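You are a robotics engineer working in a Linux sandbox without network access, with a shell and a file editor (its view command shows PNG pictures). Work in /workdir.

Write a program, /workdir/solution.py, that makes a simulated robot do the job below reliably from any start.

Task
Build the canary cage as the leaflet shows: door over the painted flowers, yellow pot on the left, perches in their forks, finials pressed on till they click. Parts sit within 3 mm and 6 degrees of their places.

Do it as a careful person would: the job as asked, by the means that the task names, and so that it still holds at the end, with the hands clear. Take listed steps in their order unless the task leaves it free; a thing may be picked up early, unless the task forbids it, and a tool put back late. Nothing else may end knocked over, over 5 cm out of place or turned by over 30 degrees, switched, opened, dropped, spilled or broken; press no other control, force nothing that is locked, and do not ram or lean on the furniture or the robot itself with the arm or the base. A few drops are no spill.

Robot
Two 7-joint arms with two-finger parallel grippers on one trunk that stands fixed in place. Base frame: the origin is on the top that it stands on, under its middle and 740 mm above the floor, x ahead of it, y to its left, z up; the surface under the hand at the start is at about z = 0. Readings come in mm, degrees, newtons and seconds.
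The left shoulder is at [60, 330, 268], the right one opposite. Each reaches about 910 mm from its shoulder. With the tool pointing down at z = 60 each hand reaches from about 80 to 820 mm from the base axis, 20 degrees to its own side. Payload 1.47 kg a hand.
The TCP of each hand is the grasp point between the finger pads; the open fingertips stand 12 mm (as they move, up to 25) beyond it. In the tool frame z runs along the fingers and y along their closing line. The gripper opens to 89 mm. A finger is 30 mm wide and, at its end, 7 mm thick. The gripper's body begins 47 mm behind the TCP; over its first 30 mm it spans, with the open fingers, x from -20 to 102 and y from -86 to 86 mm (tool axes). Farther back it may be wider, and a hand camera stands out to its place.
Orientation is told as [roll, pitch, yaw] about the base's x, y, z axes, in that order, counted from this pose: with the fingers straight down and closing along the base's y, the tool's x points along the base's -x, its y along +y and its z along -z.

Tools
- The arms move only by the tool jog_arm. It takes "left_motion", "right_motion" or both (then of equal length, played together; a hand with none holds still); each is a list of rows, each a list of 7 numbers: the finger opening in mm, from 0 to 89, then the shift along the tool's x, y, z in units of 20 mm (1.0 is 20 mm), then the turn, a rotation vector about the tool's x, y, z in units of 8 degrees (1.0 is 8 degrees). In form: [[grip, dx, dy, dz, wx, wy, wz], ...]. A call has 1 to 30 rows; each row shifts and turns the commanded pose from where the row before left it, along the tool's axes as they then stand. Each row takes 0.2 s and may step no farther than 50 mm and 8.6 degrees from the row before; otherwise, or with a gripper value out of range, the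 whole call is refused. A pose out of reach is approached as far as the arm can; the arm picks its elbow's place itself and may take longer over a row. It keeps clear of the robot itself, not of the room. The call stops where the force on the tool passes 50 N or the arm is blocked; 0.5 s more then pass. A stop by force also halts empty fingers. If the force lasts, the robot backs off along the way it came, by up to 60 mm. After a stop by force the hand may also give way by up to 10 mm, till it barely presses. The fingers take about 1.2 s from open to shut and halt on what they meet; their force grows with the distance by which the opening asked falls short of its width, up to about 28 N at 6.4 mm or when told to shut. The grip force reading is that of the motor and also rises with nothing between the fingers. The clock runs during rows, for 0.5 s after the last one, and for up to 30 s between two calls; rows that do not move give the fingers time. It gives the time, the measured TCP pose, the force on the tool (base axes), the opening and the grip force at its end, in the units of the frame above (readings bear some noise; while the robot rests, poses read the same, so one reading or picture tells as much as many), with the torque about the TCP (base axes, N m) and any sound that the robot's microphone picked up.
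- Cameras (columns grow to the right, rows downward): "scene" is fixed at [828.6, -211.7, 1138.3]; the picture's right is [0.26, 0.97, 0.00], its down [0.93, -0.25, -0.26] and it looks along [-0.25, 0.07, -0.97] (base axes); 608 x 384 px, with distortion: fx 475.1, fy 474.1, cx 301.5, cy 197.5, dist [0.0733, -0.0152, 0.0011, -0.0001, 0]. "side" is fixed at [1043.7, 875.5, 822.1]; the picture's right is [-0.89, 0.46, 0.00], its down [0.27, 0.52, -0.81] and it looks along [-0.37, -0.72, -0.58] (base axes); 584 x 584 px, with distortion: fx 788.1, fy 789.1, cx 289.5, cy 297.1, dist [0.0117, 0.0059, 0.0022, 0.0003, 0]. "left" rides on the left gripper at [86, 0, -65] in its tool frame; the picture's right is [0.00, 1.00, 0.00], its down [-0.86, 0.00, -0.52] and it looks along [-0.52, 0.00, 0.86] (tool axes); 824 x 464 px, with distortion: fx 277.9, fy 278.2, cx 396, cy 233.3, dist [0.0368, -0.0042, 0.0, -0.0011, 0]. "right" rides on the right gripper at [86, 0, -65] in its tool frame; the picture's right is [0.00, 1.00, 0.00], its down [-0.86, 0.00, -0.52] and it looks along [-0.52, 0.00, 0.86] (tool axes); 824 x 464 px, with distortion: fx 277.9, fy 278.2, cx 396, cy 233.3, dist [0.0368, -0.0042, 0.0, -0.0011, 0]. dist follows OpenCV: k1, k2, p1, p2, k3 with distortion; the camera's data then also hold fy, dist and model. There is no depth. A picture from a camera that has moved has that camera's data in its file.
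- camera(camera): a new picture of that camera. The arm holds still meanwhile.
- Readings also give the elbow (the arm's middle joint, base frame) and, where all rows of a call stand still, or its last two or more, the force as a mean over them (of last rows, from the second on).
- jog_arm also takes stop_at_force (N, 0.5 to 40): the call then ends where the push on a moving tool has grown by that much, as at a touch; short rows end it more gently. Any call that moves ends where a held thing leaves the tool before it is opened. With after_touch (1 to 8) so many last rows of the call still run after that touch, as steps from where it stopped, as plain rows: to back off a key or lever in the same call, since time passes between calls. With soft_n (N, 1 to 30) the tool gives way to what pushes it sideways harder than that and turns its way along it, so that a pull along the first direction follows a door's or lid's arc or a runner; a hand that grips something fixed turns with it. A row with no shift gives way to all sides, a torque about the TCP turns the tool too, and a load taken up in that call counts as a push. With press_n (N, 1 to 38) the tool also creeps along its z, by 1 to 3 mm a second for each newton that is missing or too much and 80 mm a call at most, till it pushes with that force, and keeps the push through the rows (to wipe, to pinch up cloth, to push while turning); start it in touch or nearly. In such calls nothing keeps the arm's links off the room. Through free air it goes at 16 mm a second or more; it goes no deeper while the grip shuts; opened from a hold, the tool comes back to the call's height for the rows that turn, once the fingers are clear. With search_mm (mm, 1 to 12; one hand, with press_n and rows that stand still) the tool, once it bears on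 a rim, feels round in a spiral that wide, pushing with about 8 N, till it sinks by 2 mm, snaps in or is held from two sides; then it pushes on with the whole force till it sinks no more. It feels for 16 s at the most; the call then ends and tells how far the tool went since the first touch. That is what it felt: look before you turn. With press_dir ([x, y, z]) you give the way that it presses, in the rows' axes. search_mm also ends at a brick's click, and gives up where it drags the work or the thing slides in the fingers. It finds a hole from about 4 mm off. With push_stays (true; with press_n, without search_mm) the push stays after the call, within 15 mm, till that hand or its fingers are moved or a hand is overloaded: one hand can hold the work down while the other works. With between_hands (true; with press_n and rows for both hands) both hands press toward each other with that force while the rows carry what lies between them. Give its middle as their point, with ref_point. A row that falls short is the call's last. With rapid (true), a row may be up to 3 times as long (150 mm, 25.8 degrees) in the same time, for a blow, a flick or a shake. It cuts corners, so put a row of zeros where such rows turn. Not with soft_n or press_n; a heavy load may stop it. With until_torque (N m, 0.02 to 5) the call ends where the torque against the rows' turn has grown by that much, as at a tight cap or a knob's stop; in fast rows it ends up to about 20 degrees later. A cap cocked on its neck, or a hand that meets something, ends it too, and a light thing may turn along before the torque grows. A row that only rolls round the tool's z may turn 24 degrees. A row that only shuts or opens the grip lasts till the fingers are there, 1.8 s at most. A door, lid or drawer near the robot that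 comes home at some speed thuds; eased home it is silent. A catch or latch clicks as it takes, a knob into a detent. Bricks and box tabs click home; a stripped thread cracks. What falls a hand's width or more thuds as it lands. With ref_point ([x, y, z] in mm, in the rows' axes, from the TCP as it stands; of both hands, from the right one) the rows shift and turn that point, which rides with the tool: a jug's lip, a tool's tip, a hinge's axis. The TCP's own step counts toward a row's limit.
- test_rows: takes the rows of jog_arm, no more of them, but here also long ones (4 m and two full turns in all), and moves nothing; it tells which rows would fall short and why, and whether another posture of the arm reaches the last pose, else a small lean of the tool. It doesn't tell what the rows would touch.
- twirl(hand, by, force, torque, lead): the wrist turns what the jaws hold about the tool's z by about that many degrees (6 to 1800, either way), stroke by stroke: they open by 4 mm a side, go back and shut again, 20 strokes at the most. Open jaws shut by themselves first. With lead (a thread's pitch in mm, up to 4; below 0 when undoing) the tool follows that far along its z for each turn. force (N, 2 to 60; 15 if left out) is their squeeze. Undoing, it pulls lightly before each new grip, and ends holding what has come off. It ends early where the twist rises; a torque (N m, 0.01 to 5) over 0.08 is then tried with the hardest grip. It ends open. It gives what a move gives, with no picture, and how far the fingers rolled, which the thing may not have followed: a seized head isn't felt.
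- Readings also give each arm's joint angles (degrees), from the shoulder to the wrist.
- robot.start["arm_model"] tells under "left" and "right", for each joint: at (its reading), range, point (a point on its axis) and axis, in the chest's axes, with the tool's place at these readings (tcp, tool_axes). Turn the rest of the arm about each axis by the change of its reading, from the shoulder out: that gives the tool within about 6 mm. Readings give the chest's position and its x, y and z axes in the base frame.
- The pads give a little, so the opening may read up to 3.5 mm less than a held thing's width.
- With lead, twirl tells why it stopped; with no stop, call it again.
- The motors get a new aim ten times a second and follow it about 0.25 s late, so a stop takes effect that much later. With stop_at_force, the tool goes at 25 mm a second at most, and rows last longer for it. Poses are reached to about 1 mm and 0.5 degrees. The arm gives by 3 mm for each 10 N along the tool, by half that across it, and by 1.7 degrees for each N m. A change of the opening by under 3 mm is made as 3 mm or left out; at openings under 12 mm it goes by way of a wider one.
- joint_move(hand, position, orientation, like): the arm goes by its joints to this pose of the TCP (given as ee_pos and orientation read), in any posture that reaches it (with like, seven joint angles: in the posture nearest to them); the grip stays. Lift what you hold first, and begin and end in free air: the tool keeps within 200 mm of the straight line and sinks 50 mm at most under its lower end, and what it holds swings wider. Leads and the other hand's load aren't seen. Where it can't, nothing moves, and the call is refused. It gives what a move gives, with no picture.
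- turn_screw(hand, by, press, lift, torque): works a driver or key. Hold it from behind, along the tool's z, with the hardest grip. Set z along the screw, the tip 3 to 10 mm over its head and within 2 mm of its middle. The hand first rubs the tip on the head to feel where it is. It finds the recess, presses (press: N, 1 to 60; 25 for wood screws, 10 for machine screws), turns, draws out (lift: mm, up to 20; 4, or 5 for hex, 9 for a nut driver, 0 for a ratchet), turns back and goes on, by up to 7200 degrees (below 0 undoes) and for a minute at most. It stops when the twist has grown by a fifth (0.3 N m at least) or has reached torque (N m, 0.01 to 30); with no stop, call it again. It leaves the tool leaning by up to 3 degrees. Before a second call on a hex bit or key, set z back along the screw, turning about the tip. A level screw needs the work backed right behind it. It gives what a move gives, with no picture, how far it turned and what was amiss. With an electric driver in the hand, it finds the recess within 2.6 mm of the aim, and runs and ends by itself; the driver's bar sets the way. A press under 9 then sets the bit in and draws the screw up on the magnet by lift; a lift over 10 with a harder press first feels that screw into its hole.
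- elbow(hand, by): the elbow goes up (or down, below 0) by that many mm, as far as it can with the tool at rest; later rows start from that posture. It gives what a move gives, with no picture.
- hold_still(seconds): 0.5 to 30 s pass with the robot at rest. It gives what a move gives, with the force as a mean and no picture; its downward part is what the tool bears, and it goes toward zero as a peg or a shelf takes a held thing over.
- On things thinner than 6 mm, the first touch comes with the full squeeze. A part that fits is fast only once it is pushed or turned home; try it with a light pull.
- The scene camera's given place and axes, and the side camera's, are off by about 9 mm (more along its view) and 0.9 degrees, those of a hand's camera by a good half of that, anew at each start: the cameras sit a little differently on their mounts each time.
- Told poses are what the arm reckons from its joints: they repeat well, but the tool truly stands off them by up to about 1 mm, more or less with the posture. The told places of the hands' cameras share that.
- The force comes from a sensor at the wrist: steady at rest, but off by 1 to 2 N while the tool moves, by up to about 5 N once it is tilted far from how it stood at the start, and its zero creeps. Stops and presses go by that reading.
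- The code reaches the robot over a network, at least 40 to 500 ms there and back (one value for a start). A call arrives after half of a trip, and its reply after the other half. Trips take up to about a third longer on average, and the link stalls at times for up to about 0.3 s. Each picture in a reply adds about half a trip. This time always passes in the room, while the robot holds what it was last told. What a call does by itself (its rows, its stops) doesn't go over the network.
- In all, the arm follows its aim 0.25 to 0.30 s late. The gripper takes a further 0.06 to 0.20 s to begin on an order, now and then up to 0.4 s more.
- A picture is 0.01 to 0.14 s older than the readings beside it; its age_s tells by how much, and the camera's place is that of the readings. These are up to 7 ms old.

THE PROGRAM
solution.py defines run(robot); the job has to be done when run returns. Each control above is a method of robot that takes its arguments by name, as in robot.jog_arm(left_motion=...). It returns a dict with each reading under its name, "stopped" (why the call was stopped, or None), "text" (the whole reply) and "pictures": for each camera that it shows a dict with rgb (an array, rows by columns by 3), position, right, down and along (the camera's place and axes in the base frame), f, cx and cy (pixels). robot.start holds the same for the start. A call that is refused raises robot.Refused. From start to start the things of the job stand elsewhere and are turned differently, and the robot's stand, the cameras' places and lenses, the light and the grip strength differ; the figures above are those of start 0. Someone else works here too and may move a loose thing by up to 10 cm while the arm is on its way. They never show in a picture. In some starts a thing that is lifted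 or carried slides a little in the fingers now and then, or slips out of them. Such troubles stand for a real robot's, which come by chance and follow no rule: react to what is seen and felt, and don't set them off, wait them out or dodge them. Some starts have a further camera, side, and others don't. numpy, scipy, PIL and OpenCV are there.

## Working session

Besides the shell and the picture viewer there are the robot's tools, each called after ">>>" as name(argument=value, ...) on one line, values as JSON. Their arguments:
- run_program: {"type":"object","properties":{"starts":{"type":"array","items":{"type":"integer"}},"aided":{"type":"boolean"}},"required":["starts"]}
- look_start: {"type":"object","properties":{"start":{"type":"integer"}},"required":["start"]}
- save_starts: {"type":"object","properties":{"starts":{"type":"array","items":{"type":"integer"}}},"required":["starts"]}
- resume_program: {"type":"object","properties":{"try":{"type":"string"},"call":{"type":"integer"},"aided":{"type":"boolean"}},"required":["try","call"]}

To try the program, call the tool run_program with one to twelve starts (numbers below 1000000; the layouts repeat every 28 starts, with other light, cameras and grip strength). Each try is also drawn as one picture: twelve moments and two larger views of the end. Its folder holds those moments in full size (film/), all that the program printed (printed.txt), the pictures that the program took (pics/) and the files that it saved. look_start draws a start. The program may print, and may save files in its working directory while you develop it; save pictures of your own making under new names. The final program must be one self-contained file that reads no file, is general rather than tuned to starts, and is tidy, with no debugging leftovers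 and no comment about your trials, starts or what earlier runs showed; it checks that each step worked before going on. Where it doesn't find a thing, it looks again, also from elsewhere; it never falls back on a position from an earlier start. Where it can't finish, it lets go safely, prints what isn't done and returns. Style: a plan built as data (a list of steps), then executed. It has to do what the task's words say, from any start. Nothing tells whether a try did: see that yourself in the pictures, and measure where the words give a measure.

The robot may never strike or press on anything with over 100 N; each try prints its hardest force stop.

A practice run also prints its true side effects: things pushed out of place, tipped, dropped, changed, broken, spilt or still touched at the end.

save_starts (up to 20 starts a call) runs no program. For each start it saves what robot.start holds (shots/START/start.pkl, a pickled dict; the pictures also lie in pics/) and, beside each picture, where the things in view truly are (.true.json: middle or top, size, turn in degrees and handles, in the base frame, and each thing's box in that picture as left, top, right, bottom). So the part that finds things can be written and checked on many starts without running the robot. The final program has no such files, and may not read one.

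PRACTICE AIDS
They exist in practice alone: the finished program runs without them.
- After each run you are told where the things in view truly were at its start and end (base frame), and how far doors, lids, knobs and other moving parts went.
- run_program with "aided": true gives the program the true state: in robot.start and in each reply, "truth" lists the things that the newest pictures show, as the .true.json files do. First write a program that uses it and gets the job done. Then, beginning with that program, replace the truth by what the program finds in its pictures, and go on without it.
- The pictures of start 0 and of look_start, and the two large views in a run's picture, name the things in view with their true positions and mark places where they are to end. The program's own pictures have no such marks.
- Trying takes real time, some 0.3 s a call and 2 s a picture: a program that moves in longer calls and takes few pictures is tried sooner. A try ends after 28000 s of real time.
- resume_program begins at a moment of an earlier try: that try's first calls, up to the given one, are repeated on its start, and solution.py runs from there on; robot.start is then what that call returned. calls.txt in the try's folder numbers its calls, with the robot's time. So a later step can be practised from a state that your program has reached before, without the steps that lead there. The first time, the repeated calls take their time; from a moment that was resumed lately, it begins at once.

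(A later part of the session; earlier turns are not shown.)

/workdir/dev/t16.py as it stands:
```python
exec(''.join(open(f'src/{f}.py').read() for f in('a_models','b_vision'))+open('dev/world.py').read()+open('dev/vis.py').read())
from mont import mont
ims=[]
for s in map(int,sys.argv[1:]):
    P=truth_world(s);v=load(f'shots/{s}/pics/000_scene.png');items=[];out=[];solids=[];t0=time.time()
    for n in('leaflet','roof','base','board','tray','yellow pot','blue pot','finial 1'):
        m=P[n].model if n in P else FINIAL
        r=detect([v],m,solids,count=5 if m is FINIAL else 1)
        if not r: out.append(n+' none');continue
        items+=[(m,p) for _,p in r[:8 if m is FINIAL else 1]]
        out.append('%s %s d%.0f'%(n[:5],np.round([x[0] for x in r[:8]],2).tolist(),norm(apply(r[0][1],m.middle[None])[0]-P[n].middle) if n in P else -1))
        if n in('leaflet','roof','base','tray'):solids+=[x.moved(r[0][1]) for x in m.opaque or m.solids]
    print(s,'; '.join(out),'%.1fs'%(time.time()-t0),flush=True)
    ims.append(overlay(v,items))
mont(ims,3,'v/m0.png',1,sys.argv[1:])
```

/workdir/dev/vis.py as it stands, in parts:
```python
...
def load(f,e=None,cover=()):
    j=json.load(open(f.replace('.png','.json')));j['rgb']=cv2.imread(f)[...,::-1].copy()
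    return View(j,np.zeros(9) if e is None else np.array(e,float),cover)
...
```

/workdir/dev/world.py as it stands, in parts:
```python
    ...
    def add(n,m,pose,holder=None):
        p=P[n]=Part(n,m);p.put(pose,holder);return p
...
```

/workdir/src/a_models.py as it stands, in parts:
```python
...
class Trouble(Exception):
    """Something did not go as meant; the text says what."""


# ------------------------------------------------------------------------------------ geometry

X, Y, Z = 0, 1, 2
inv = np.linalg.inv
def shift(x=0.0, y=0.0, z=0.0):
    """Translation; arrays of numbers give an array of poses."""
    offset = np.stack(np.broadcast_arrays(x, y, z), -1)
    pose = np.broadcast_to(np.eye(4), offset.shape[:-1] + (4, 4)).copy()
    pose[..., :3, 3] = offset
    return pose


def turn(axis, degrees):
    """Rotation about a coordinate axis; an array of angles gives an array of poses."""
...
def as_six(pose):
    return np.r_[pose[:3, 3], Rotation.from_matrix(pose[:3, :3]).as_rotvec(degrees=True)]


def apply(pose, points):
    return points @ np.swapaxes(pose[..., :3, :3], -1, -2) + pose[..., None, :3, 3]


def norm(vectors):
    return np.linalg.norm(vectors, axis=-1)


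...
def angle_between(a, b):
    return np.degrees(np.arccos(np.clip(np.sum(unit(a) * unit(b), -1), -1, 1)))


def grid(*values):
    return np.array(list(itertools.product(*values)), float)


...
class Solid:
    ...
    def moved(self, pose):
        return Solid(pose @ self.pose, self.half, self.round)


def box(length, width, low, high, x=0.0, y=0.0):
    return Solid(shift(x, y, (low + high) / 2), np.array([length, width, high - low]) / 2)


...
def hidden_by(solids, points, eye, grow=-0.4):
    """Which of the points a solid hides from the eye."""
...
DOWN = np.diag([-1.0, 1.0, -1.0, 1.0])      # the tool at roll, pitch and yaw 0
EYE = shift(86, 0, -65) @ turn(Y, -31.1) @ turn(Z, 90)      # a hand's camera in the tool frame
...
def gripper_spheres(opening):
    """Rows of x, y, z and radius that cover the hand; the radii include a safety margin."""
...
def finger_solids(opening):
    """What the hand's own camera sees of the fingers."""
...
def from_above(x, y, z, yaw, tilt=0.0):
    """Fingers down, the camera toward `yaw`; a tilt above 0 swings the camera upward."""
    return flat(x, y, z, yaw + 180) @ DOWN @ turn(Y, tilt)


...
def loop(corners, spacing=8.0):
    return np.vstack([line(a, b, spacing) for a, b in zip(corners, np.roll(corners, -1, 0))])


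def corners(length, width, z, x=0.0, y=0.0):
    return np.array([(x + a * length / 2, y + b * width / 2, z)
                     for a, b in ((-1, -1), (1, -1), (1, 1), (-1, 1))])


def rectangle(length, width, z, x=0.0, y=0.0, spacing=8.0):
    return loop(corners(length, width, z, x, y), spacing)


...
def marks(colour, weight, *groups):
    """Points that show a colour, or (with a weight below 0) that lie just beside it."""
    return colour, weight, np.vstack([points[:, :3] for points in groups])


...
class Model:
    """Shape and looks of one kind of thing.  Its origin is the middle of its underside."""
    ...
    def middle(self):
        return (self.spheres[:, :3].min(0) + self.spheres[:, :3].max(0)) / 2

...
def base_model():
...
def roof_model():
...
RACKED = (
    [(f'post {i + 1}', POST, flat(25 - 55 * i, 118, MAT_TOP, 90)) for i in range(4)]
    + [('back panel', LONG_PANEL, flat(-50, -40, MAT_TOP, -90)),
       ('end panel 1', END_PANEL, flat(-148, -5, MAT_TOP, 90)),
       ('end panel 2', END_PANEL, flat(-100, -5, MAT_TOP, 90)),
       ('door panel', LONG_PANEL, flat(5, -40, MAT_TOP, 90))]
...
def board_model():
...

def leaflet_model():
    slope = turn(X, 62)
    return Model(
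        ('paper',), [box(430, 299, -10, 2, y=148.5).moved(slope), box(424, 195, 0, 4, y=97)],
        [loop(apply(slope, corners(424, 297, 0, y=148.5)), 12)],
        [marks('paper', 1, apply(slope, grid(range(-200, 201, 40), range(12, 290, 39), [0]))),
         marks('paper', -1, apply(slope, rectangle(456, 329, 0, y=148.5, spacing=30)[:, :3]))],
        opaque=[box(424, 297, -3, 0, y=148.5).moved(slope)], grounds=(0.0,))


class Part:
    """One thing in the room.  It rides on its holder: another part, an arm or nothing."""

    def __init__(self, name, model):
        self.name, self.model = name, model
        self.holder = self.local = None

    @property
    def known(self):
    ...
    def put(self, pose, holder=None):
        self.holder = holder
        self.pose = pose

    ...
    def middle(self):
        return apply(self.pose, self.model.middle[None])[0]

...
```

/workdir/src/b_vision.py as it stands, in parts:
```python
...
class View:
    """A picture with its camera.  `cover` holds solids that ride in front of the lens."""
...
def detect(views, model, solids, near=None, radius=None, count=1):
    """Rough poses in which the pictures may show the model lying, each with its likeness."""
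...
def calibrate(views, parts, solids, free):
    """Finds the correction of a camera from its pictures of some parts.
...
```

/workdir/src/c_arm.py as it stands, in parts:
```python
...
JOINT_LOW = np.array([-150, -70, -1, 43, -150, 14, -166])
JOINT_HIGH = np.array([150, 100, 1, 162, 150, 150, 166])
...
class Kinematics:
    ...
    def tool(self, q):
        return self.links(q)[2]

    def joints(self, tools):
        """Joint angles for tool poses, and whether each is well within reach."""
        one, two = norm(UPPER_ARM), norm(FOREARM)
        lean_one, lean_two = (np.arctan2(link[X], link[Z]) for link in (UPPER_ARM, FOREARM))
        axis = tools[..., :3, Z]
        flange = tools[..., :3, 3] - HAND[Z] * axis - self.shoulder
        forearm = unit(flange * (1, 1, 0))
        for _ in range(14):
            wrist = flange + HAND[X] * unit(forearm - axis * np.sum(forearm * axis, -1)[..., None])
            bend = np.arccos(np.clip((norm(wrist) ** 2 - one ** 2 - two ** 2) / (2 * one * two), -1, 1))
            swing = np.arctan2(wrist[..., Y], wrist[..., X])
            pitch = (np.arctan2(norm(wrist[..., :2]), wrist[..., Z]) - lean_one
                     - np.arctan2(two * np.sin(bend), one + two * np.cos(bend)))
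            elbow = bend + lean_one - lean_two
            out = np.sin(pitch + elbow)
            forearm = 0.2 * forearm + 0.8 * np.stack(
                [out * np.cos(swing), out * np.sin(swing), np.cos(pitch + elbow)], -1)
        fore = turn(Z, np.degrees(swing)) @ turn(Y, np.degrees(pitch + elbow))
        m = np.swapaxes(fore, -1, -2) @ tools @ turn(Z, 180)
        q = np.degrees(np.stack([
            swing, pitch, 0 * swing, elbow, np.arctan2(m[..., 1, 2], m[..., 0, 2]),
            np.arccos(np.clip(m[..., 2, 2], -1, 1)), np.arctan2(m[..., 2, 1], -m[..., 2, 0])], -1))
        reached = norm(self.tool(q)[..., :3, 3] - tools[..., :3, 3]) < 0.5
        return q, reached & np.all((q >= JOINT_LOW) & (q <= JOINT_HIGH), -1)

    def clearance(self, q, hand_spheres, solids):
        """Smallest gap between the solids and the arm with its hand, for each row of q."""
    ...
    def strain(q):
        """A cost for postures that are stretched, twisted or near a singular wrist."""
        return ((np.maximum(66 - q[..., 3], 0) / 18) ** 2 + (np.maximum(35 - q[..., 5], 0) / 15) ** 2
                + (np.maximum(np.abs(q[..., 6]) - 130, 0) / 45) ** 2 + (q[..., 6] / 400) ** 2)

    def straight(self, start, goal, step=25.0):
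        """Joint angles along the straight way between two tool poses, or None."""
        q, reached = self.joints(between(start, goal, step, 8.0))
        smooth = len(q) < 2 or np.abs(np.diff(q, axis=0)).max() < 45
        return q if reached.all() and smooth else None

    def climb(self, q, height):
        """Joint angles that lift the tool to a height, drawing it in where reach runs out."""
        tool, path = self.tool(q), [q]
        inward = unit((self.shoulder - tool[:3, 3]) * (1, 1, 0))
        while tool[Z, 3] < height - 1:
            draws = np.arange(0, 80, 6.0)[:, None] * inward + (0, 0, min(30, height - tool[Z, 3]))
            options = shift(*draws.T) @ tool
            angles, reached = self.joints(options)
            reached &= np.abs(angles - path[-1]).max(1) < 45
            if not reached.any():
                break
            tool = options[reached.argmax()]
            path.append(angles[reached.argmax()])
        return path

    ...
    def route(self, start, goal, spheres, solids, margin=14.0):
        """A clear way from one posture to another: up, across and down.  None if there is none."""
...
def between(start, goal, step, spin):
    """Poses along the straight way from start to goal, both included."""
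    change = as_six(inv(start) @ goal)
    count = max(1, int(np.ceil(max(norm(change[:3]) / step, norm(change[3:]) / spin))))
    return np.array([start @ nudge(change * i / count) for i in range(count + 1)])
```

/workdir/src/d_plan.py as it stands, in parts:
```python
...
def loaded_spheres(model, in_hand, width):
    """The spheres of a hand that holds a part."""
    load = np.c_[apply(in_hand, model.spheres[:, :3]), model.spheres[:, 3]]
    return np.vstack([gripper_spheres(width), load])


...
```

View /workdir/v/m0.png

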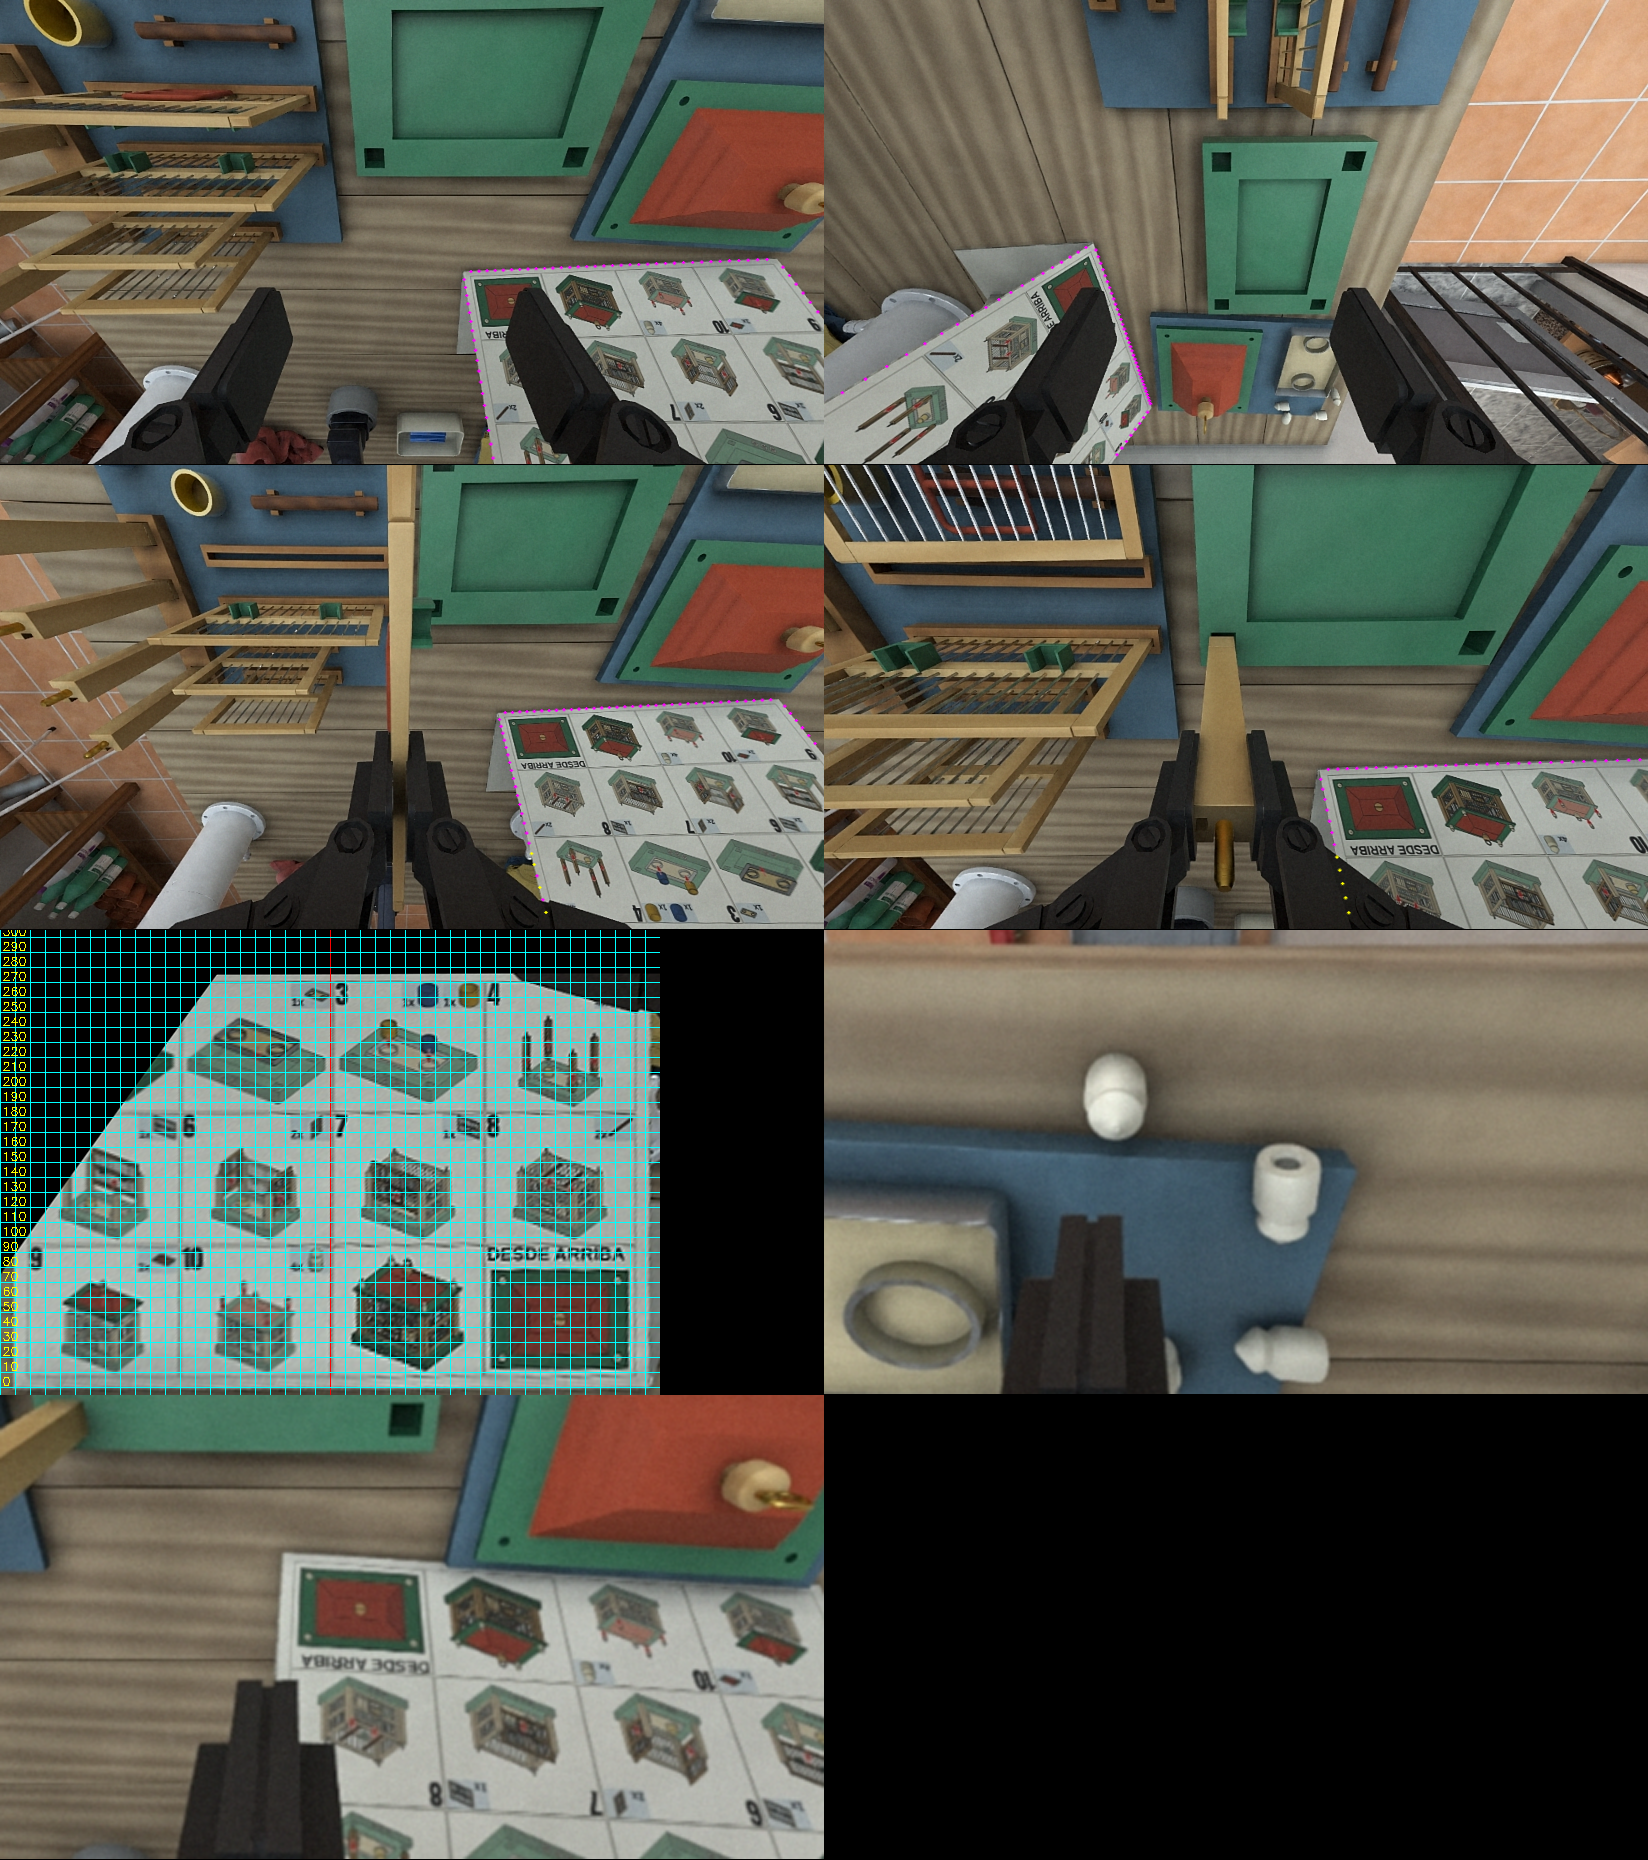

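```bash
cd /workdir && python - <<'E'
p='/workdir/src/a_models.py';s=open(p).read()
a=s.index("def leaflet_model");b=s.index("class Part:")
s=s[:a]+'''def leaflet_model():
    slope = shift(z=3.5) @ turn(X, 60)
    columns, rows = np.array([-153, -51, 51, 153]), np.array([45, 132, 218])
    margins = np.vstack([grid(np.r_[columns - 46, 204], range(12, 290, 30), [0]),
                         grid(columns, (6, 96, 185, 292), [0])])
    return Model(
        ('paper',), [box(430, 299, -10, 2, y=148.5).moved(slope), box(424, 195, 0, 4, y=97)],
        [loop(apply(slope, corners(424, 297, 0, y=148.5)), 12)],
        [marks('paper', 0.6, apply(slope, margins)),
         marks('paper', -0.3, apply(slope, grid(columns, rows, [0]))),
         marks('paper', -0.6, apply(slope, rectangle(456, 329, 0, y=148.5, spacing=30)[:, :3])),
         marks('red', 0.4, apply(slope, grid((128, 140, 166, 178), (30, 45, 60), [0])))],
        opaque=[box(424, 297, -3, 0, y=148.5).moved(slope)], grounds=(0.0,))


'''+s[b:]
open(p,'w').write(s)
E
cat >> src/c_arm.py <<'E'


class Link:
    """Makes the calls to the robot and keeps its newest readings."""

    def __init__(self, robot):
        self.robot, self.reading = robot, robot.start

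    def call(self, control, **arguments):
        try:
            self.reading = getattr(self.robot, control)(**arguments)
        except self.robot.Refused as refusal:
            raise Trouble(f'the robot refused {control}: {refusal}') from None
        return self.reading

    def picture(self, camera):
        return self.robot.camera(camera=camera)['pictures'][camera]


class Arm(Kinematics):
    """One arm of the robot, with its gripper and its camera."""

    def __init__(self, link, side):
        start = link.robot.start
        super().__init__(np.add(start['arm_model'][side]['point'][0], start['chest position']))
        self.link, self.side = link, side
        self.opening = 89.0                 # as last asked for
        self.correction = np.zeros(9)       # of its camera
        self.load = None
        sign = np.sign(self.shoulder[Y])
        self.mirror = np.array([-sign, 1, -sign, 1, -sign, 1, -sign])
        self.parking = from_above(320, 460 * sign, 430, 30 * sign)

    def read(self, name):
        return np.array(self.link.reading[f'{self.side}_{name}'], float)

    @property
    def pose(self):
        pose = shift(*self.read('ee_pos'))
        pose[:3, :3] = Rotation.from_euler('xyz', self.read('orientation'), degrees=True).as_matrix()
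        return pose @ DOWN

    @property
    def posture(self):
        return self.joints(self.pose)[0]

    @property
    def width(self):
        return float(self.read('grip_width'))

    @property
    def spheres(self):
        if self.load is None:
            return gripper_spheres(self.width)
        return loaded_spheres(self.load.model, self.load.local, self.width)

    def look(self):
        return View(self.link.picture(self.side), self.correction,
                    [solid.moved(self.pose) for solid in finger_solids(self.width)])

    def jog(self, steps, **options):
        """Plays steps (shift and turn, in the tool's axes); tells why it was stopped, if it was."""
        rows = [[float(self.opening), *map(float, step / (20, 20, 20, 8, 8, 8))] for step in steps]
        stopped = self.link.call('jog_arm', **{f'{self.side}_motion': rows}, **options)['stopped']
        if stopped and 'left the tool' in stopped:
            raise Slipped(f'it slipped out of the {self.side} hand')
        return stopped

    def follow(self, poses, guard=None):
        """Moves through poses.  With a guard (N), a touch ends the move and True is returned."""
        options = {'stop_at_force': guard} if guard else {}
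        for first in range(0, len(poses), 30):
            way = np.array([self.pose, *poses[first:first + 30]])
            stopped = self.jog([as_six(step) for step in inv(way[:-1]) @ way[1:]], **options)
            if stopped and not guard:
                raise Trouble(f'the {self.side} arm was stopped: {stopped}')
            if stopped:
                return True
        return False

    def glide(self, goal, step=25.0, guard=None):
        if self.straight(self.pose, goal, strict=False) is None:
            raise Trouble(f'the {self.side} arm does not reach that far')
        return self.follow(between(self.pose, goal, step, 5.0)[1:], guard)

    def settle(self, goal, within=0.35):
        """Works off what is left of the way to a pose."""
        for _ in range(4):
            error = as_six(inv(goal) @ self.pose)
            if norm(error[:3]) < within and norm(error[3:]) < within / 2:
                break
            self.glide(goal)

    def grip(self, opening):
        self.opening = float(np.clip(opening, 0, 89))
        self.jog([np.zeros(6)] * 3)

    def right_elbow(self):
        """Brings the joints back to the posture that the planning counts on.  Needs free air."""
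        pose, posture = self.pose, self.posture
        angles = Rotation.from_matrix((pose @ DOWN)[:3, :3]).as_euler('xyz', degrees=True)
        self.link.call('joint_move', hand=self.side, position=pose[:3, 3].tolist(),
                       orientation=angles.tolist(), like=(posture * self.mirror).tolist())

    def travel(self, goal, solids, opening=None):
        """Goes to a pose by a clear way."""
        posture, reached = self.joints(goal)
        spheres = self.spheres
        if opening is not None:
            spheres = np.vstack([spheres, gripper_spheres(opening)])
        path = self.route(self.posture, posture, spheres, solids) if reached else None
        if path is None:
            raise Trouble(f'the {self.side} arm has no clear way')
        if opening is not None:
            self.opening = opening
        self.follow(self.tool(path[1:]))
        self.settle(goal, 1.5)
E
python - <<'E'
p='/workdir/src/c_arm.py';s=open(p).read()
s=s.replace('''    def joints(self, tools):
        """Joint angles for tool poses, and whether each is well within reach."""''','''    def joints(self, tools, slack=0.0):
        """Joint angles for tool poses, and whether each is well within reach."""''')
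s=s.replace("np.all((q >= JOINT_LOW) & (q <= JOINT_HIGH), -1)","np.all((q >= JOINT_LOW - slack) & (q <= JOINT_HIGH + slack), -1)")
a=s.index("    def straight(");b=s.index("    def climb(")
s=s[:a]+s[b:]
s=s.replace('''        if self.straight(self.pose, goal, strict=False) is None:
            raise Trouble(f'the {self.side} arm does not reach that far')
        return self.follow(between(self.pose, goal, step, 5.0)[1:], guard)''','''        """Goes straight to a pose."""
        poses = between(self.pose, goal, step, 5.0)[1:]
        if not self.joints(poses, slack=7)[1].all():
            raise Trouble(f'the {self.side} arm does not reach that far')
        return self.follow(poses, guard)''')
open(p,'w').write(s)
p='/workdir/src/a_models.py';s=open(p).read()
s=s.replace('''    """Something did not go as meant; the text says what."""
''','''    """Something did not go as meant; the text says what."""


class Slipped(Trouble):
    """The part has left the fingers."""
''')
open(p,'w').write(s)
p='/workdir/src/d_plan.py';s=open(p).read()
s+='''

def viewpoints(arm, points, distances, solids, screens, gap):
    """Tool poses from which the hand's camera looks at the points, with a cost for each."""
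    sight = np.array([-np.sin(np.radians(22)), 0, np.cos(np.radians(22))])
    target = points.mean(0)
    rows = grid(range(0, 360, 20), (-15, 0, 20, 35), (-20, 0, 20), distances)
    yaw, pitch, roll, distance = rows.T
    back = -EYE[:3, 3] - distance[:, None] * sight
    tools = from_above(*target, yaw, pitch) @ turn(X, roll) @ shift(*back.T)
    q, reached = arm.joints(tools)
    reached[reached] = arm.clearance(q[reached], arm.spheres, solids) > gap
    tools, q, rows = tools[reached], q[reached], rows[reached]
    hidden = [hidden_by(screens, points, (tool @ EYE)[:3, 3]).mean() for tool in tools]
    cost = (arm.strain(q) + 8 * np.array(hidden) + 3 * (rows[:, 3] / distances[0] - 1)
            + (rows[:, 2] / 30) ** 2 + (rows[:, 1] / 45) ** 2 + norm(q - arm.posture) / 200)
    return tools, cost
'''
open(p,'w').write(s)
E
cat > dev/e_survey.py <<'E'


def run(robot):
    import time
    np.set_printoptions(precision=2,suppress=True,linewidth=200)
    link=Link(robot);arms=[Arm(link,'left'),Arm(link,'right')]
    for arm in arms:
        pose=arm.pose;pose[Z,3]=430
        arm.follow(between(arm.pose,pose,30,5)[1:])
        link.call('joint_move',hand=arm.side,position=arm.parking[:3,3].tolist(),orientation=Rotation.from_matrix((arm.parking@DOWN)[:3,:3]).as_euler('xyz',degrees=True).tolist(),like=(arm.joints(arm.parking)[0]*arm.mirror).tolist())
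        print(arm.side,arm.read('ee_pos'),arm.read('joint angles')*arm.mirror-arm.posture,link.reading['stopped'])
    v=View(link.picture('scene'),np.zeros(9));P={};S=[]
    for n,m in(('leaflet',leaflet_model()),('roof',roof_model()),('base',base_model()),('board',board_model())):
        sc,pose=detect([v],m,[])[0];P[n]=Part(n,m);P[n].put(pose);print(n,sc,pose[:3,3])
    for n,m,l in RACKED: P[n]=Part(n,m);P[n].put(P['board'].pose@l,P['board'])
    solids=[s for p in P.values() for s in p.solids()]
    B=P['base']
    def visit(arm,tool):
        arm.travel(tool,solids);print('  ',arm.side,tool[:3,3],arm.read('joint angles')*arm.mirror-arm.posture,link.reading['time']);return arm.look()
    for arm in arms:
        t0=time.time()
        tools,cost=viewpoints(arm,apply(B.pose,grid((-105,105),(-70,70),[35])),(260,320,380),solids,[s for p in P.values() if p is not B for s in p.solids(True)],40)
        views=[];far=np.full(len(tools),90.);print(len(tools),time.time()-t0)
        for k in range(5):
            i=np.argmin(cost-far/12);views.append(visit(arm,tools[i]))
            far=np.minimum(far,np.degrees(Rotation.from_matrix((inv(tools[i])@tools)[:,:3,:3]).magnitude())/2+angle_between(tools[:,:3,Z],tools[i,:3,Z]))
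        t0=time.time();e,poses,err=calibrate(views,[B],[],True);print(arm.side,e,poses[0][:3,3],err,time.time()-t0)
        arm.correction=e;B.pose=poses[0]
        if arm.side=='left':
            T=[apply(P['board'].pose,grid((x,),(y,),[20])) for x,y in((80,60),(80,-60))]
        else:
            T=[P['roof'].middle[None],P['roof'].middle[None]+(170,-30,-30)]
        for t in T:
            tools,cost=viewpoints(arm,t,(220,270,320),solids,[],30);visit(arm,tools[cost.argmin()])
        arm.travel(arm.parking,solids)
E
cat > build.sh <<'E'
#!/bin/bash
# usage: build.sh [extra files]
cd /workdir
cat src/a_models.py src/b_vision.py src/c_arm.py src/d_plan.py "$@" > solution.py
python -c "import ast;ast.parse(open('/workdir/solution.py').read())"
E
chmod +x build.sh; ./build.sh dev/e_survey.py; sed -i "s/for n in('leaflet','roof','base','board','tray','yellow pot','blue pot','finial 1')/for n in NAMES/; s/^ims=\[\]/ims=[];NAMES=os.environ.get('N','leaflet').split(',')/" dev/t16.py; python dev/t16.py $(seq 0 27)
```

```text
0 leafl [0.62] d509 1.9s
1 leafl [0.58] d167 2.3s
2 leafl [0.9] d31 2.5s
3 leafl [0.54] d237 2.3s
4 leafl [0.92] d21 2.2s
5 leafl [0.74] d32 2.4s
6 leafl [0.87] d11 2.2s
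7 leafl [0.85] d25 2.1s
8 leafl [0.73] d69 2.6s
9 leafl [0.83] d18 2.2s
10 leafl [0.86] d22 2.3s
11 leafl [0.7] d27 2.6s
12 leafl [0.55] d215 2.4s
13 leafl [0.49] d242 2.3s
14 leafl [0.74] d44 2.4s
15 leafl [0.74] d11 2.4s
16 leafl [0.83] d9 2.3s
17 leafl [0.87] d26 1.7s
18 leafl [0.67] d20 2.4s
19 leafl [0.74] d32 1.9s
20 leafl [0.79] d30 2.3s
21 leafl [0.5] d129 2.4s
22 leafl [0.96] d25 1.6s
23 leafl [0.9] d62 2.0s
24 leafl [0.86] d53 2.0s
25 leafl [0.91] d17 2.2s
26 leafl [0.86] d32 2.3s
27 leafl [0.73] d26 2.1s
```

>>> run_program(starts=[0,1,2,3,7,9,12,21,25,26,28,33], aided=true)

```text
start 0: the program ran to its end; ended at 109 s after 43 calls; force stops 0; side effects: none; picture: runs/009_start0/film.png
truly, at the start (base frame, mm): cage base middle [564.0, -171.0, 17.0], turned 5.0 degrees; floor tray middle [664.0, -442.0, 23.0], turned 96.0 degrees; cage roof middle [507.0, -560.0, 65.0], turned -91.0 degrees; corner post middle [428.0, 261.0, 106.0], turned 92.0 degrees; corner post middle [483.0, 263.0, 106.0], turned 92.0 degrees; corner post middle [538.0, 265.0, 106.0], turned 92.0 degrees; corner post middle [593.0, 268.0, 106.0], turned 92.0 degrees; door panel middle [575.0, 109.0, 84.0], turned 92.0 degrees; back panel middle [532.0, 107.0, 84.0], turned -88.0 degrees; end panel middle [473.0, 139.0, 84.0], turned 92.0 degrees; end panel middle [425.0, 137.0, 84.0], turned 92.0 degrees; perch middle [631.0, 81.0, 28.0], turned 92.0 degrees; perch middle [674.0, 83.0, 28.0], turned 92.0 degrees; seed pot middle [723.0, 108.0, 29.0], turned -99.0 degrees; water pot middle [773.0, 227.0, 18.0], turned -89.0 degrees; finial middle [732.0, -565.0, 23.0], turned -138.0 degrees
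truly, at the end (base frame, mm): cage base middle [564.0, -171.0, 17.0], turned 5.0 degrees; floor tray middle [664.0, -442.0, 23.0], turned 96.0 degrees; cage roof middle [507.0, -560.0, 65.0], turned -91.0 degrees; corner post middle [428.0, 261.0, 106.0], turned 92.0 degrees; corner post middle [483.0, 263.0, 106.0], turned 92.0 degrees; corner post middle [538.0, 265.0, 106.0], turned 92.0 degrees; corner post middle [593.0, 268.0, 106.0], turned 92.0 degrees; door panel middle [575.0, 109.0, 84.0], turned 92.0 degrees; back panel middle [532.0, 107.0, 84.0], turned -88.0 degrees; end panel middle [473.0, 139.0, 84.0], turned 92.0 degrees; end panel middle [425.0, 137.0, 84.0], turned 92.0 degrees; perch middle [631.0, 81.0, 28.0], turned 92.0 degrees; perch middle [674.0, 83.0, 28.0], turned 92.0 degrees; seed pot middle [723.0, 108.0, 29.0], turned -99.0 degrees; water pot middle [773.0, 227.0, 18.0], turned -89.0 degrees; finial middle [732.0, -565.0, 23.0], turned -138.0 degrees
left [319.6 460.6 429.7] [-1.   -0.01  0.6   0.01  0.3   0.01 -0.38] None
right [ 319.3 -459.7  429.8] [ 1.16  0.09 -0.7  -0.03 -0.39 -0.05  0.44] None
leaflet 0.9338215525707272 [ 359.68 -450.33    0.  ]
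roof 1.0 [ 508.25 -550.89   14.  ]
base 1.0 [ 566. -172.    0.]
board 0.7280722481863839 [581.41 155.22   0.  ]
214 0.42876672744750977
   left [ 528.07 -140.18  204.35] [ 25.72   3.57 -31.3   -0.89  21.01   2.8  -12.71] 21.9
   left [ 512.83 -152.65  202.12] [ 37.91  12.03 -54.    -2.48  37.28  10.96 -19.36] 27.4
   left [ 471.07 -215.99  177.07] [ 2.95  0.16 -5.4  -0.2   3.87  1.46 -1.3 ] 36.4
   left [611.83 -92.63 185.76] [ 24.84  12.25 -59.9    1.02  52.66  -3.92 -20.13] 44.1
   left [540.76 -95.27 191.86] [ 22.28   1.73 -24.8    0.7   16.02  -1.8  -10.52] 50.4
left [-1.31 -1.35  7.31  0.09  0.26 -0.72 -0.97 -1.56 -2.09] [ 563.63 -170.7     0.  ] 0.20511402845054316 0.7391867637634277
   left [657.44 217.24 158.98] [ 14.94   1.27 -19.3   -0.02  11.11   0.7   -6.69] 58.1
   left [658.64  97.24 158.98] [ 13.3    1.5  -19.7   -0.15  13.31   0.85  -7.15] 59.6
422 0.41063570976257324
   right [ 574.34 -166.8   211.07] [-18.33   0.87  20.4   -0.02  -5.61   0.15   3.92] 71.1
   right [ 520.29 -207.07  202.12] [-12.46  -0.11  12.3    0.1    1.86   0.02  -1.37] 76.7
   right [ 609.46 -250.07  185.76] [-23.88   4.14  34.     1.14 -17.67  -4.78  10.83] 85.9
   right [561.1  -89.97 191.86] [-19.99   2.97  28.    -1.05 -13.2    4.7    7.8 ] 89.3
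   right [547.72 -80.44 185.76] [ 4.47  0.06 -5.8   0.18  2.54 -1.09 -1.56] 97.0
right [ 2.36  3.15 -2.25 -0.25 -0.02  0.19 -0.56  0.15 -0.57] [ 564.68 -171.8     0.  ] 0.14963182317935633 0.906358003616333
   right [ 510.99 -548.59  203.98] [ 26.28   0.87 -27.7    0.04   4.42   0.02  -3.28] 101.9
   right [ 647.7  -592.01  170.17] [ 18.65   2.16 -23.9   -0.91  15.02   3.48  -8.55] 103.7

start 1: the program ran to its end; ended at 127 s after 44 calls; force stops 0; side effects: none; picture: runs/009_start1/film.png
truly, at the start (base frame, mm): cage base middle [475.0, -3.0, 17.0], turned -131.0 degrees; floor tray middle [726.0, -75.0, 23.0], turned 134.0 degrees; cage roof middle [671.0, -223.0, 65.0], turned 137.0 degrees; corner post middle [90.0, 193.0, 106.0], turned 130.0 degrees; corner post middle [132.0, 229.0, 106.0], turned 130.0 degrees; corner post middle [173.0, 265.0, 106.0], turned 130.0 degrees; corner post middle [215.0, 300.0, 106.0], turned 130.0 degrees; door panel middle [299.0, 164.0, 84.0], turned 130.0 degrees; back panel middle [266.0, 136.0, 84.0], turned -50.0 degrees; end panel middle [200.0, 126.0, 84.0], turned 130.0 degrees; end panel middle [164.0, 95.0, 84.0], turned 130.0 degrees; perch middle [360.0, 177.0, 28.0], turned 130.0 degrees; perch middle [393.0, 205.0, 28.0], turned 130.0 degrees; seed pot middle [289.0, 268.0, 29.0], turned 130.0 degrees; water pot middle [320.0, 343.0, 29.0], turned -136.0 degrees; finial middle [830.0, -150.0, 23.0], turned 117.0 degrees
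truly, at the end (base frame, mm): cage base middle [475.0, -3.0, 17.0], turned -131.0 degrees; floor tray middle [726.0, -75.0, 23.0], turned 134.0 degrees; cage roof middle [671.0, -223.0, 65.0], turned 137.0 degrees; corner post middle [90.0, 193.0, 106.0], turned 130.0 degrees; corner post middle [132.0, 229.0, 106.0], turned 130.0 degrees; corner post middle [173.0, 265.0, 106.0], turned 130.0 degrees; corner post middle [215.0, 300.0, 106.0], turned 130.0 degrees; door panel middle [299.0, 164.0, 84.0], turned 130.0 degrees; back panel middle [266.0, 136.0, 84.0], turned -50.0 degrees; end panel middle [200.0, 126.0, 84.0], turned 130.0 degrees; end panel middle [164.0, 95.0, 84.0], turned 130.0 degrees; perch middle [360.0, 177.0, 28.0], turned 130.0 degrees; perch middle [393.0, 205.0, 28.0], turned 130.0 degrees; seed pot middle [289.0, 268.0, 29.0], turned 130.0 degrees; water pot middle [320.0, 343.0, 29.0], turned -136.0 degrees; finial middle [830.0, -150.0, 23.0], turned 117.0 degrees
left [319.6 460.1 429.5] [-1.39 -0.04  0.8   0.08  0.51 -0.03 -0.66] None
right [ 319.8 -459.5  429.4] [ 0.8   0.05 -0.5  -0.02 -0.3   0.06  0.31] None
leaflet 0.6640270892056552 [ 519.44 -385.74    0.  ]
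roof 0.7107026142135167 [ 662.83 -226.55   14.  ]
base 1.0 [468.92  -7.32   0.  ]
board 0.8621132623581659 [258.   190.87   0.  ]
352 0.3305211067199707
   left [477.65 -14.64 211.07] [ 27.73   2.12 -31.2   -0.13   9.39   0.61  -6.52] 23.9
   left [440.63  41.68 202.12] [ 22.79  -0.43 -22.4   -0.11  -3.42   0.44   2.48] 30.4
   left [539.13  51.59 185.76] [ 32.39   8.22 -46.2    1.46  25.44  -6.01 -15.8 ] 40.9
   left [389.86 -23.83 191.86] [ 43.83  -1.   -43.4    0.29  -3.04  -1.11   2.12] 46.6
   left [547.99   9.19 191.86] [ 13.92   2.27 -26.8    0.36  16.82  -0.92  -8.48] 56.5
left [ -6.05   0.98 -10.35  -0.36   0.01  -0.12   1.9   -1.35   2.17] [474.39  -3.34   0.  ] 0.2769727209118702 0.9049549102783203
   left [308.42 299.99 155.17] [ 20.07  -1.43 -19.2   -0.39  -8.45   1.53   8.11] 64.1
   left [354.28 198.01 158.98] [ 35.72  -4.94 -34.9   -0.67 -19.63   2.84  16.05] 66.8
329 0.3263130187988281
   right [483.12   3.99 211.07] [-27.43   2.11  30.8   -0.17  -9.12   0.56   6.37] 78.1
   right [524.35 -66.81 191.86] [-12.1    0.47  14.3    0.38  -5.05  -1.5    3.4 ] 84.0
   right [420.56  56.88 191.86] [-40.64   8.36  50.2   -1.81 -18.71   9.48  11.81] 94.8
   right [447.56  97.79 177.07] [-5.62  0.49 10.7  -0.52 -6.67  2.23  2.9 ] 104.0
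   right [548.55 -77.14 177.07] [-42.55  17.55  62.1    1.75 -38.82  -8.09  24.62] 111.9
right [ 1.18 -2.84 -0.92  0.02  0.02  0.08 -0.4  -0.28 -0.23] [477.29  -4.73   0.  ] 0.2011150149369356 0.9483225345611572
   right [ 663.46 -230.09  203.98] [-33.32   8.53  47.7   -1.03 -27.89   4.6   15.84] 116.0
   right [ 793.84 -289.27  164.37] [-21.83   5.69  37.8   -0.15 -35.84   0.6   16.79] 119.7

start 2: the program ran to its end; ended at 111 s after 42 calls; force stops 0; side effects: none; picture: runs/009_start2/film.png
truly, at the start (base frame, mm): cage base middle [528.0, -171.0, 17.0], turned -174.0 degrees; floor tray middle [653.0, -418.0, 23.0], turned 92.0 degrees; cage roof middle [474.0, -470.0, 65.0], turned 92.0 degrees; corner post middle [426.0, 250.0, 106.0], turned 95.0 degrees; corner post middle [481.0, 255.0, 106.0], turned 95.0 degrees; corner post middle [535.0, 259.0, 106.0], turned 95.0 degrees; corner post middle [590.0, 264.0, 106.0], turned 95.0 degrees; door panel middle [579.0, 105.0, 84.0], turned 95.0 degrees; back panel middle [536.0, 101.0, 84.0], turned -85.0 degrees; end panel middle [476.0, 131.0, 84.0], turned 95.0 degrees; end panel middle [428.0, 127.0, 84.0], turned 95.0 degrees; perch middle [636.0, 79.0, 28.0], turned 95.0 degrees; perch middle [679.0, 83.0, 28.0], turned 95.0 degrees; seed pot middle [631.0, 194.0, 29.0], turned 95.0 degrees; water pot middle [666.0, 279.0, 29.0], turned -13.0 degrees; finial middle [683.0, -540.0, 29.0], turned 92.0 degrees
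truly, at the end (base frame, mm): cage base middle [528.0, -171.0, 17.0], turned -174.0 degrees; floor tray middle [653.0, -418.0, 23.0], turned 92.0 degrees; cage roof middle [474.0, -470.0, 65.0], turned 92.0 degrees; corner post middle [426.0, 250.0, 106.0], turned 95.0 degrees; corner post middle [481.0, 255.0, 106.0], turned 95.0 degrees; corner post middle [535.0, 259.0, 106.0], turned 95.0 degrees; corner post middle [590.0, 264.0, 106.0], turned 95.0 degrees; door panel middle [579.0, 105.0, 84.0], turned 95.0 degrees; back panel middle [536.0, 101.0, 84.0], turned -85.0 degrees; end panel middle [476.0, 131.0, 84.0], turned 95.0 degrees; end panel middle [428.0, 127.0, 84.0], turned 95.0 degrees; perch middle [636.0, 79.0, 28.0], turned 95.0 degrees; perch middle [679.0, 83.0, 28.0], turned 95.0 degrees; seed pot middle [631.0, 194.0, 29.0], turned 95.0 degrees; water pot middle [666.0, 279.0, 29.0], turned -13.0 degrees; finial middle [683.0, -540.0, 29.0], turned 92.0 degrees
left [319.5 460.3 430.4] [-1.34 -0.03  0.8   0.13  0.4  -0.09 -0.53] None
right [ 320.  -459.9  429.7] [ 1.13 -0.03 -0.6   0.   -0.4   0.03  0.41] None
leaflet 0.9330692347553042 [ 317.23 -413.36    0.  ]
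roof 1.0 [ 465.66 -474.23   14.  ]
base 1.0 [ 518. -188.    0.]
board 0.6417138553801036 [564.72 139.1    0.  ]
233 0.24455547332763672
   left [ 493.25 -145.12  204.35] [ 25.92   2.75 -29.8    0.    18.06   0.29 -11.67] 24.5
   left [ 508.18 -132.28  202.12] [ 3.83  0.11 -4.8   0.08  2.78 -0.33 -1.69] 30.3
   left [ 464.83 -207.35  202.12] [ 19.59   4.65 -35.    -1.53  24.65   6.66 -10.38] 40.0
   left [ 431.88 -219.35  185.76] [ 4.54  0.32 -6.8  -0.38  4.19  1.78 -1.79] 46.5
   left [ 563.83 -108.63  185.76] [ 32.66  13.35 -56.6    1.58  46.36  -6.52 -22.59] 52.7
left [ -3.2    1.21 -11.87   0.23   0.27  -0.76   0.46  -0.86  -0.51] [ 528.5  -169.89    0.  ] 0.1632861130410444 2.007608652114868
   left [636.58 206.21 158.98] [ 34.24   7.34 -43.8   -0.88  25.36   3.82 -15.64] 60.4
   left [645.66  86.55 158.98] [ 27.36   6.74 -40.5   -1.12  27.78   4.47 -15.04] 62.3
367 0.34560298919677734
   right [ 539.21 -166.    211.07] [-20.49   0.55  21.6    0.03  -3.35   0.12   2.47] 74.3
   right [ 485.16 -206.26  202.12] [-20.7   -0.7   20.1   -0.31   6.66   0.95  -5.  ] 80.1
   right [512.58 -79.63 185.76] [-25.27   3.46  31.8   -1.16 -11.66   6.31   7.43] 83.8
   right [ 519.13 -274.1   177.07] [-78.39  45.92  89.2    2.66 -60.42 -12.82  44.47] 92.9
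   right [ 500.21 -120.9   202.12] [-67.93  12.21  74.2   -1.36 -17.57   6.88  12.66] 96.0
right [ 3.89  5.85  0.21  0.07 -0.35  0.42 -1.44 -0.16 -2.5 ] [ 527.5  -170.98    0.  ] 0.28399944232754676 1.3039274215698242
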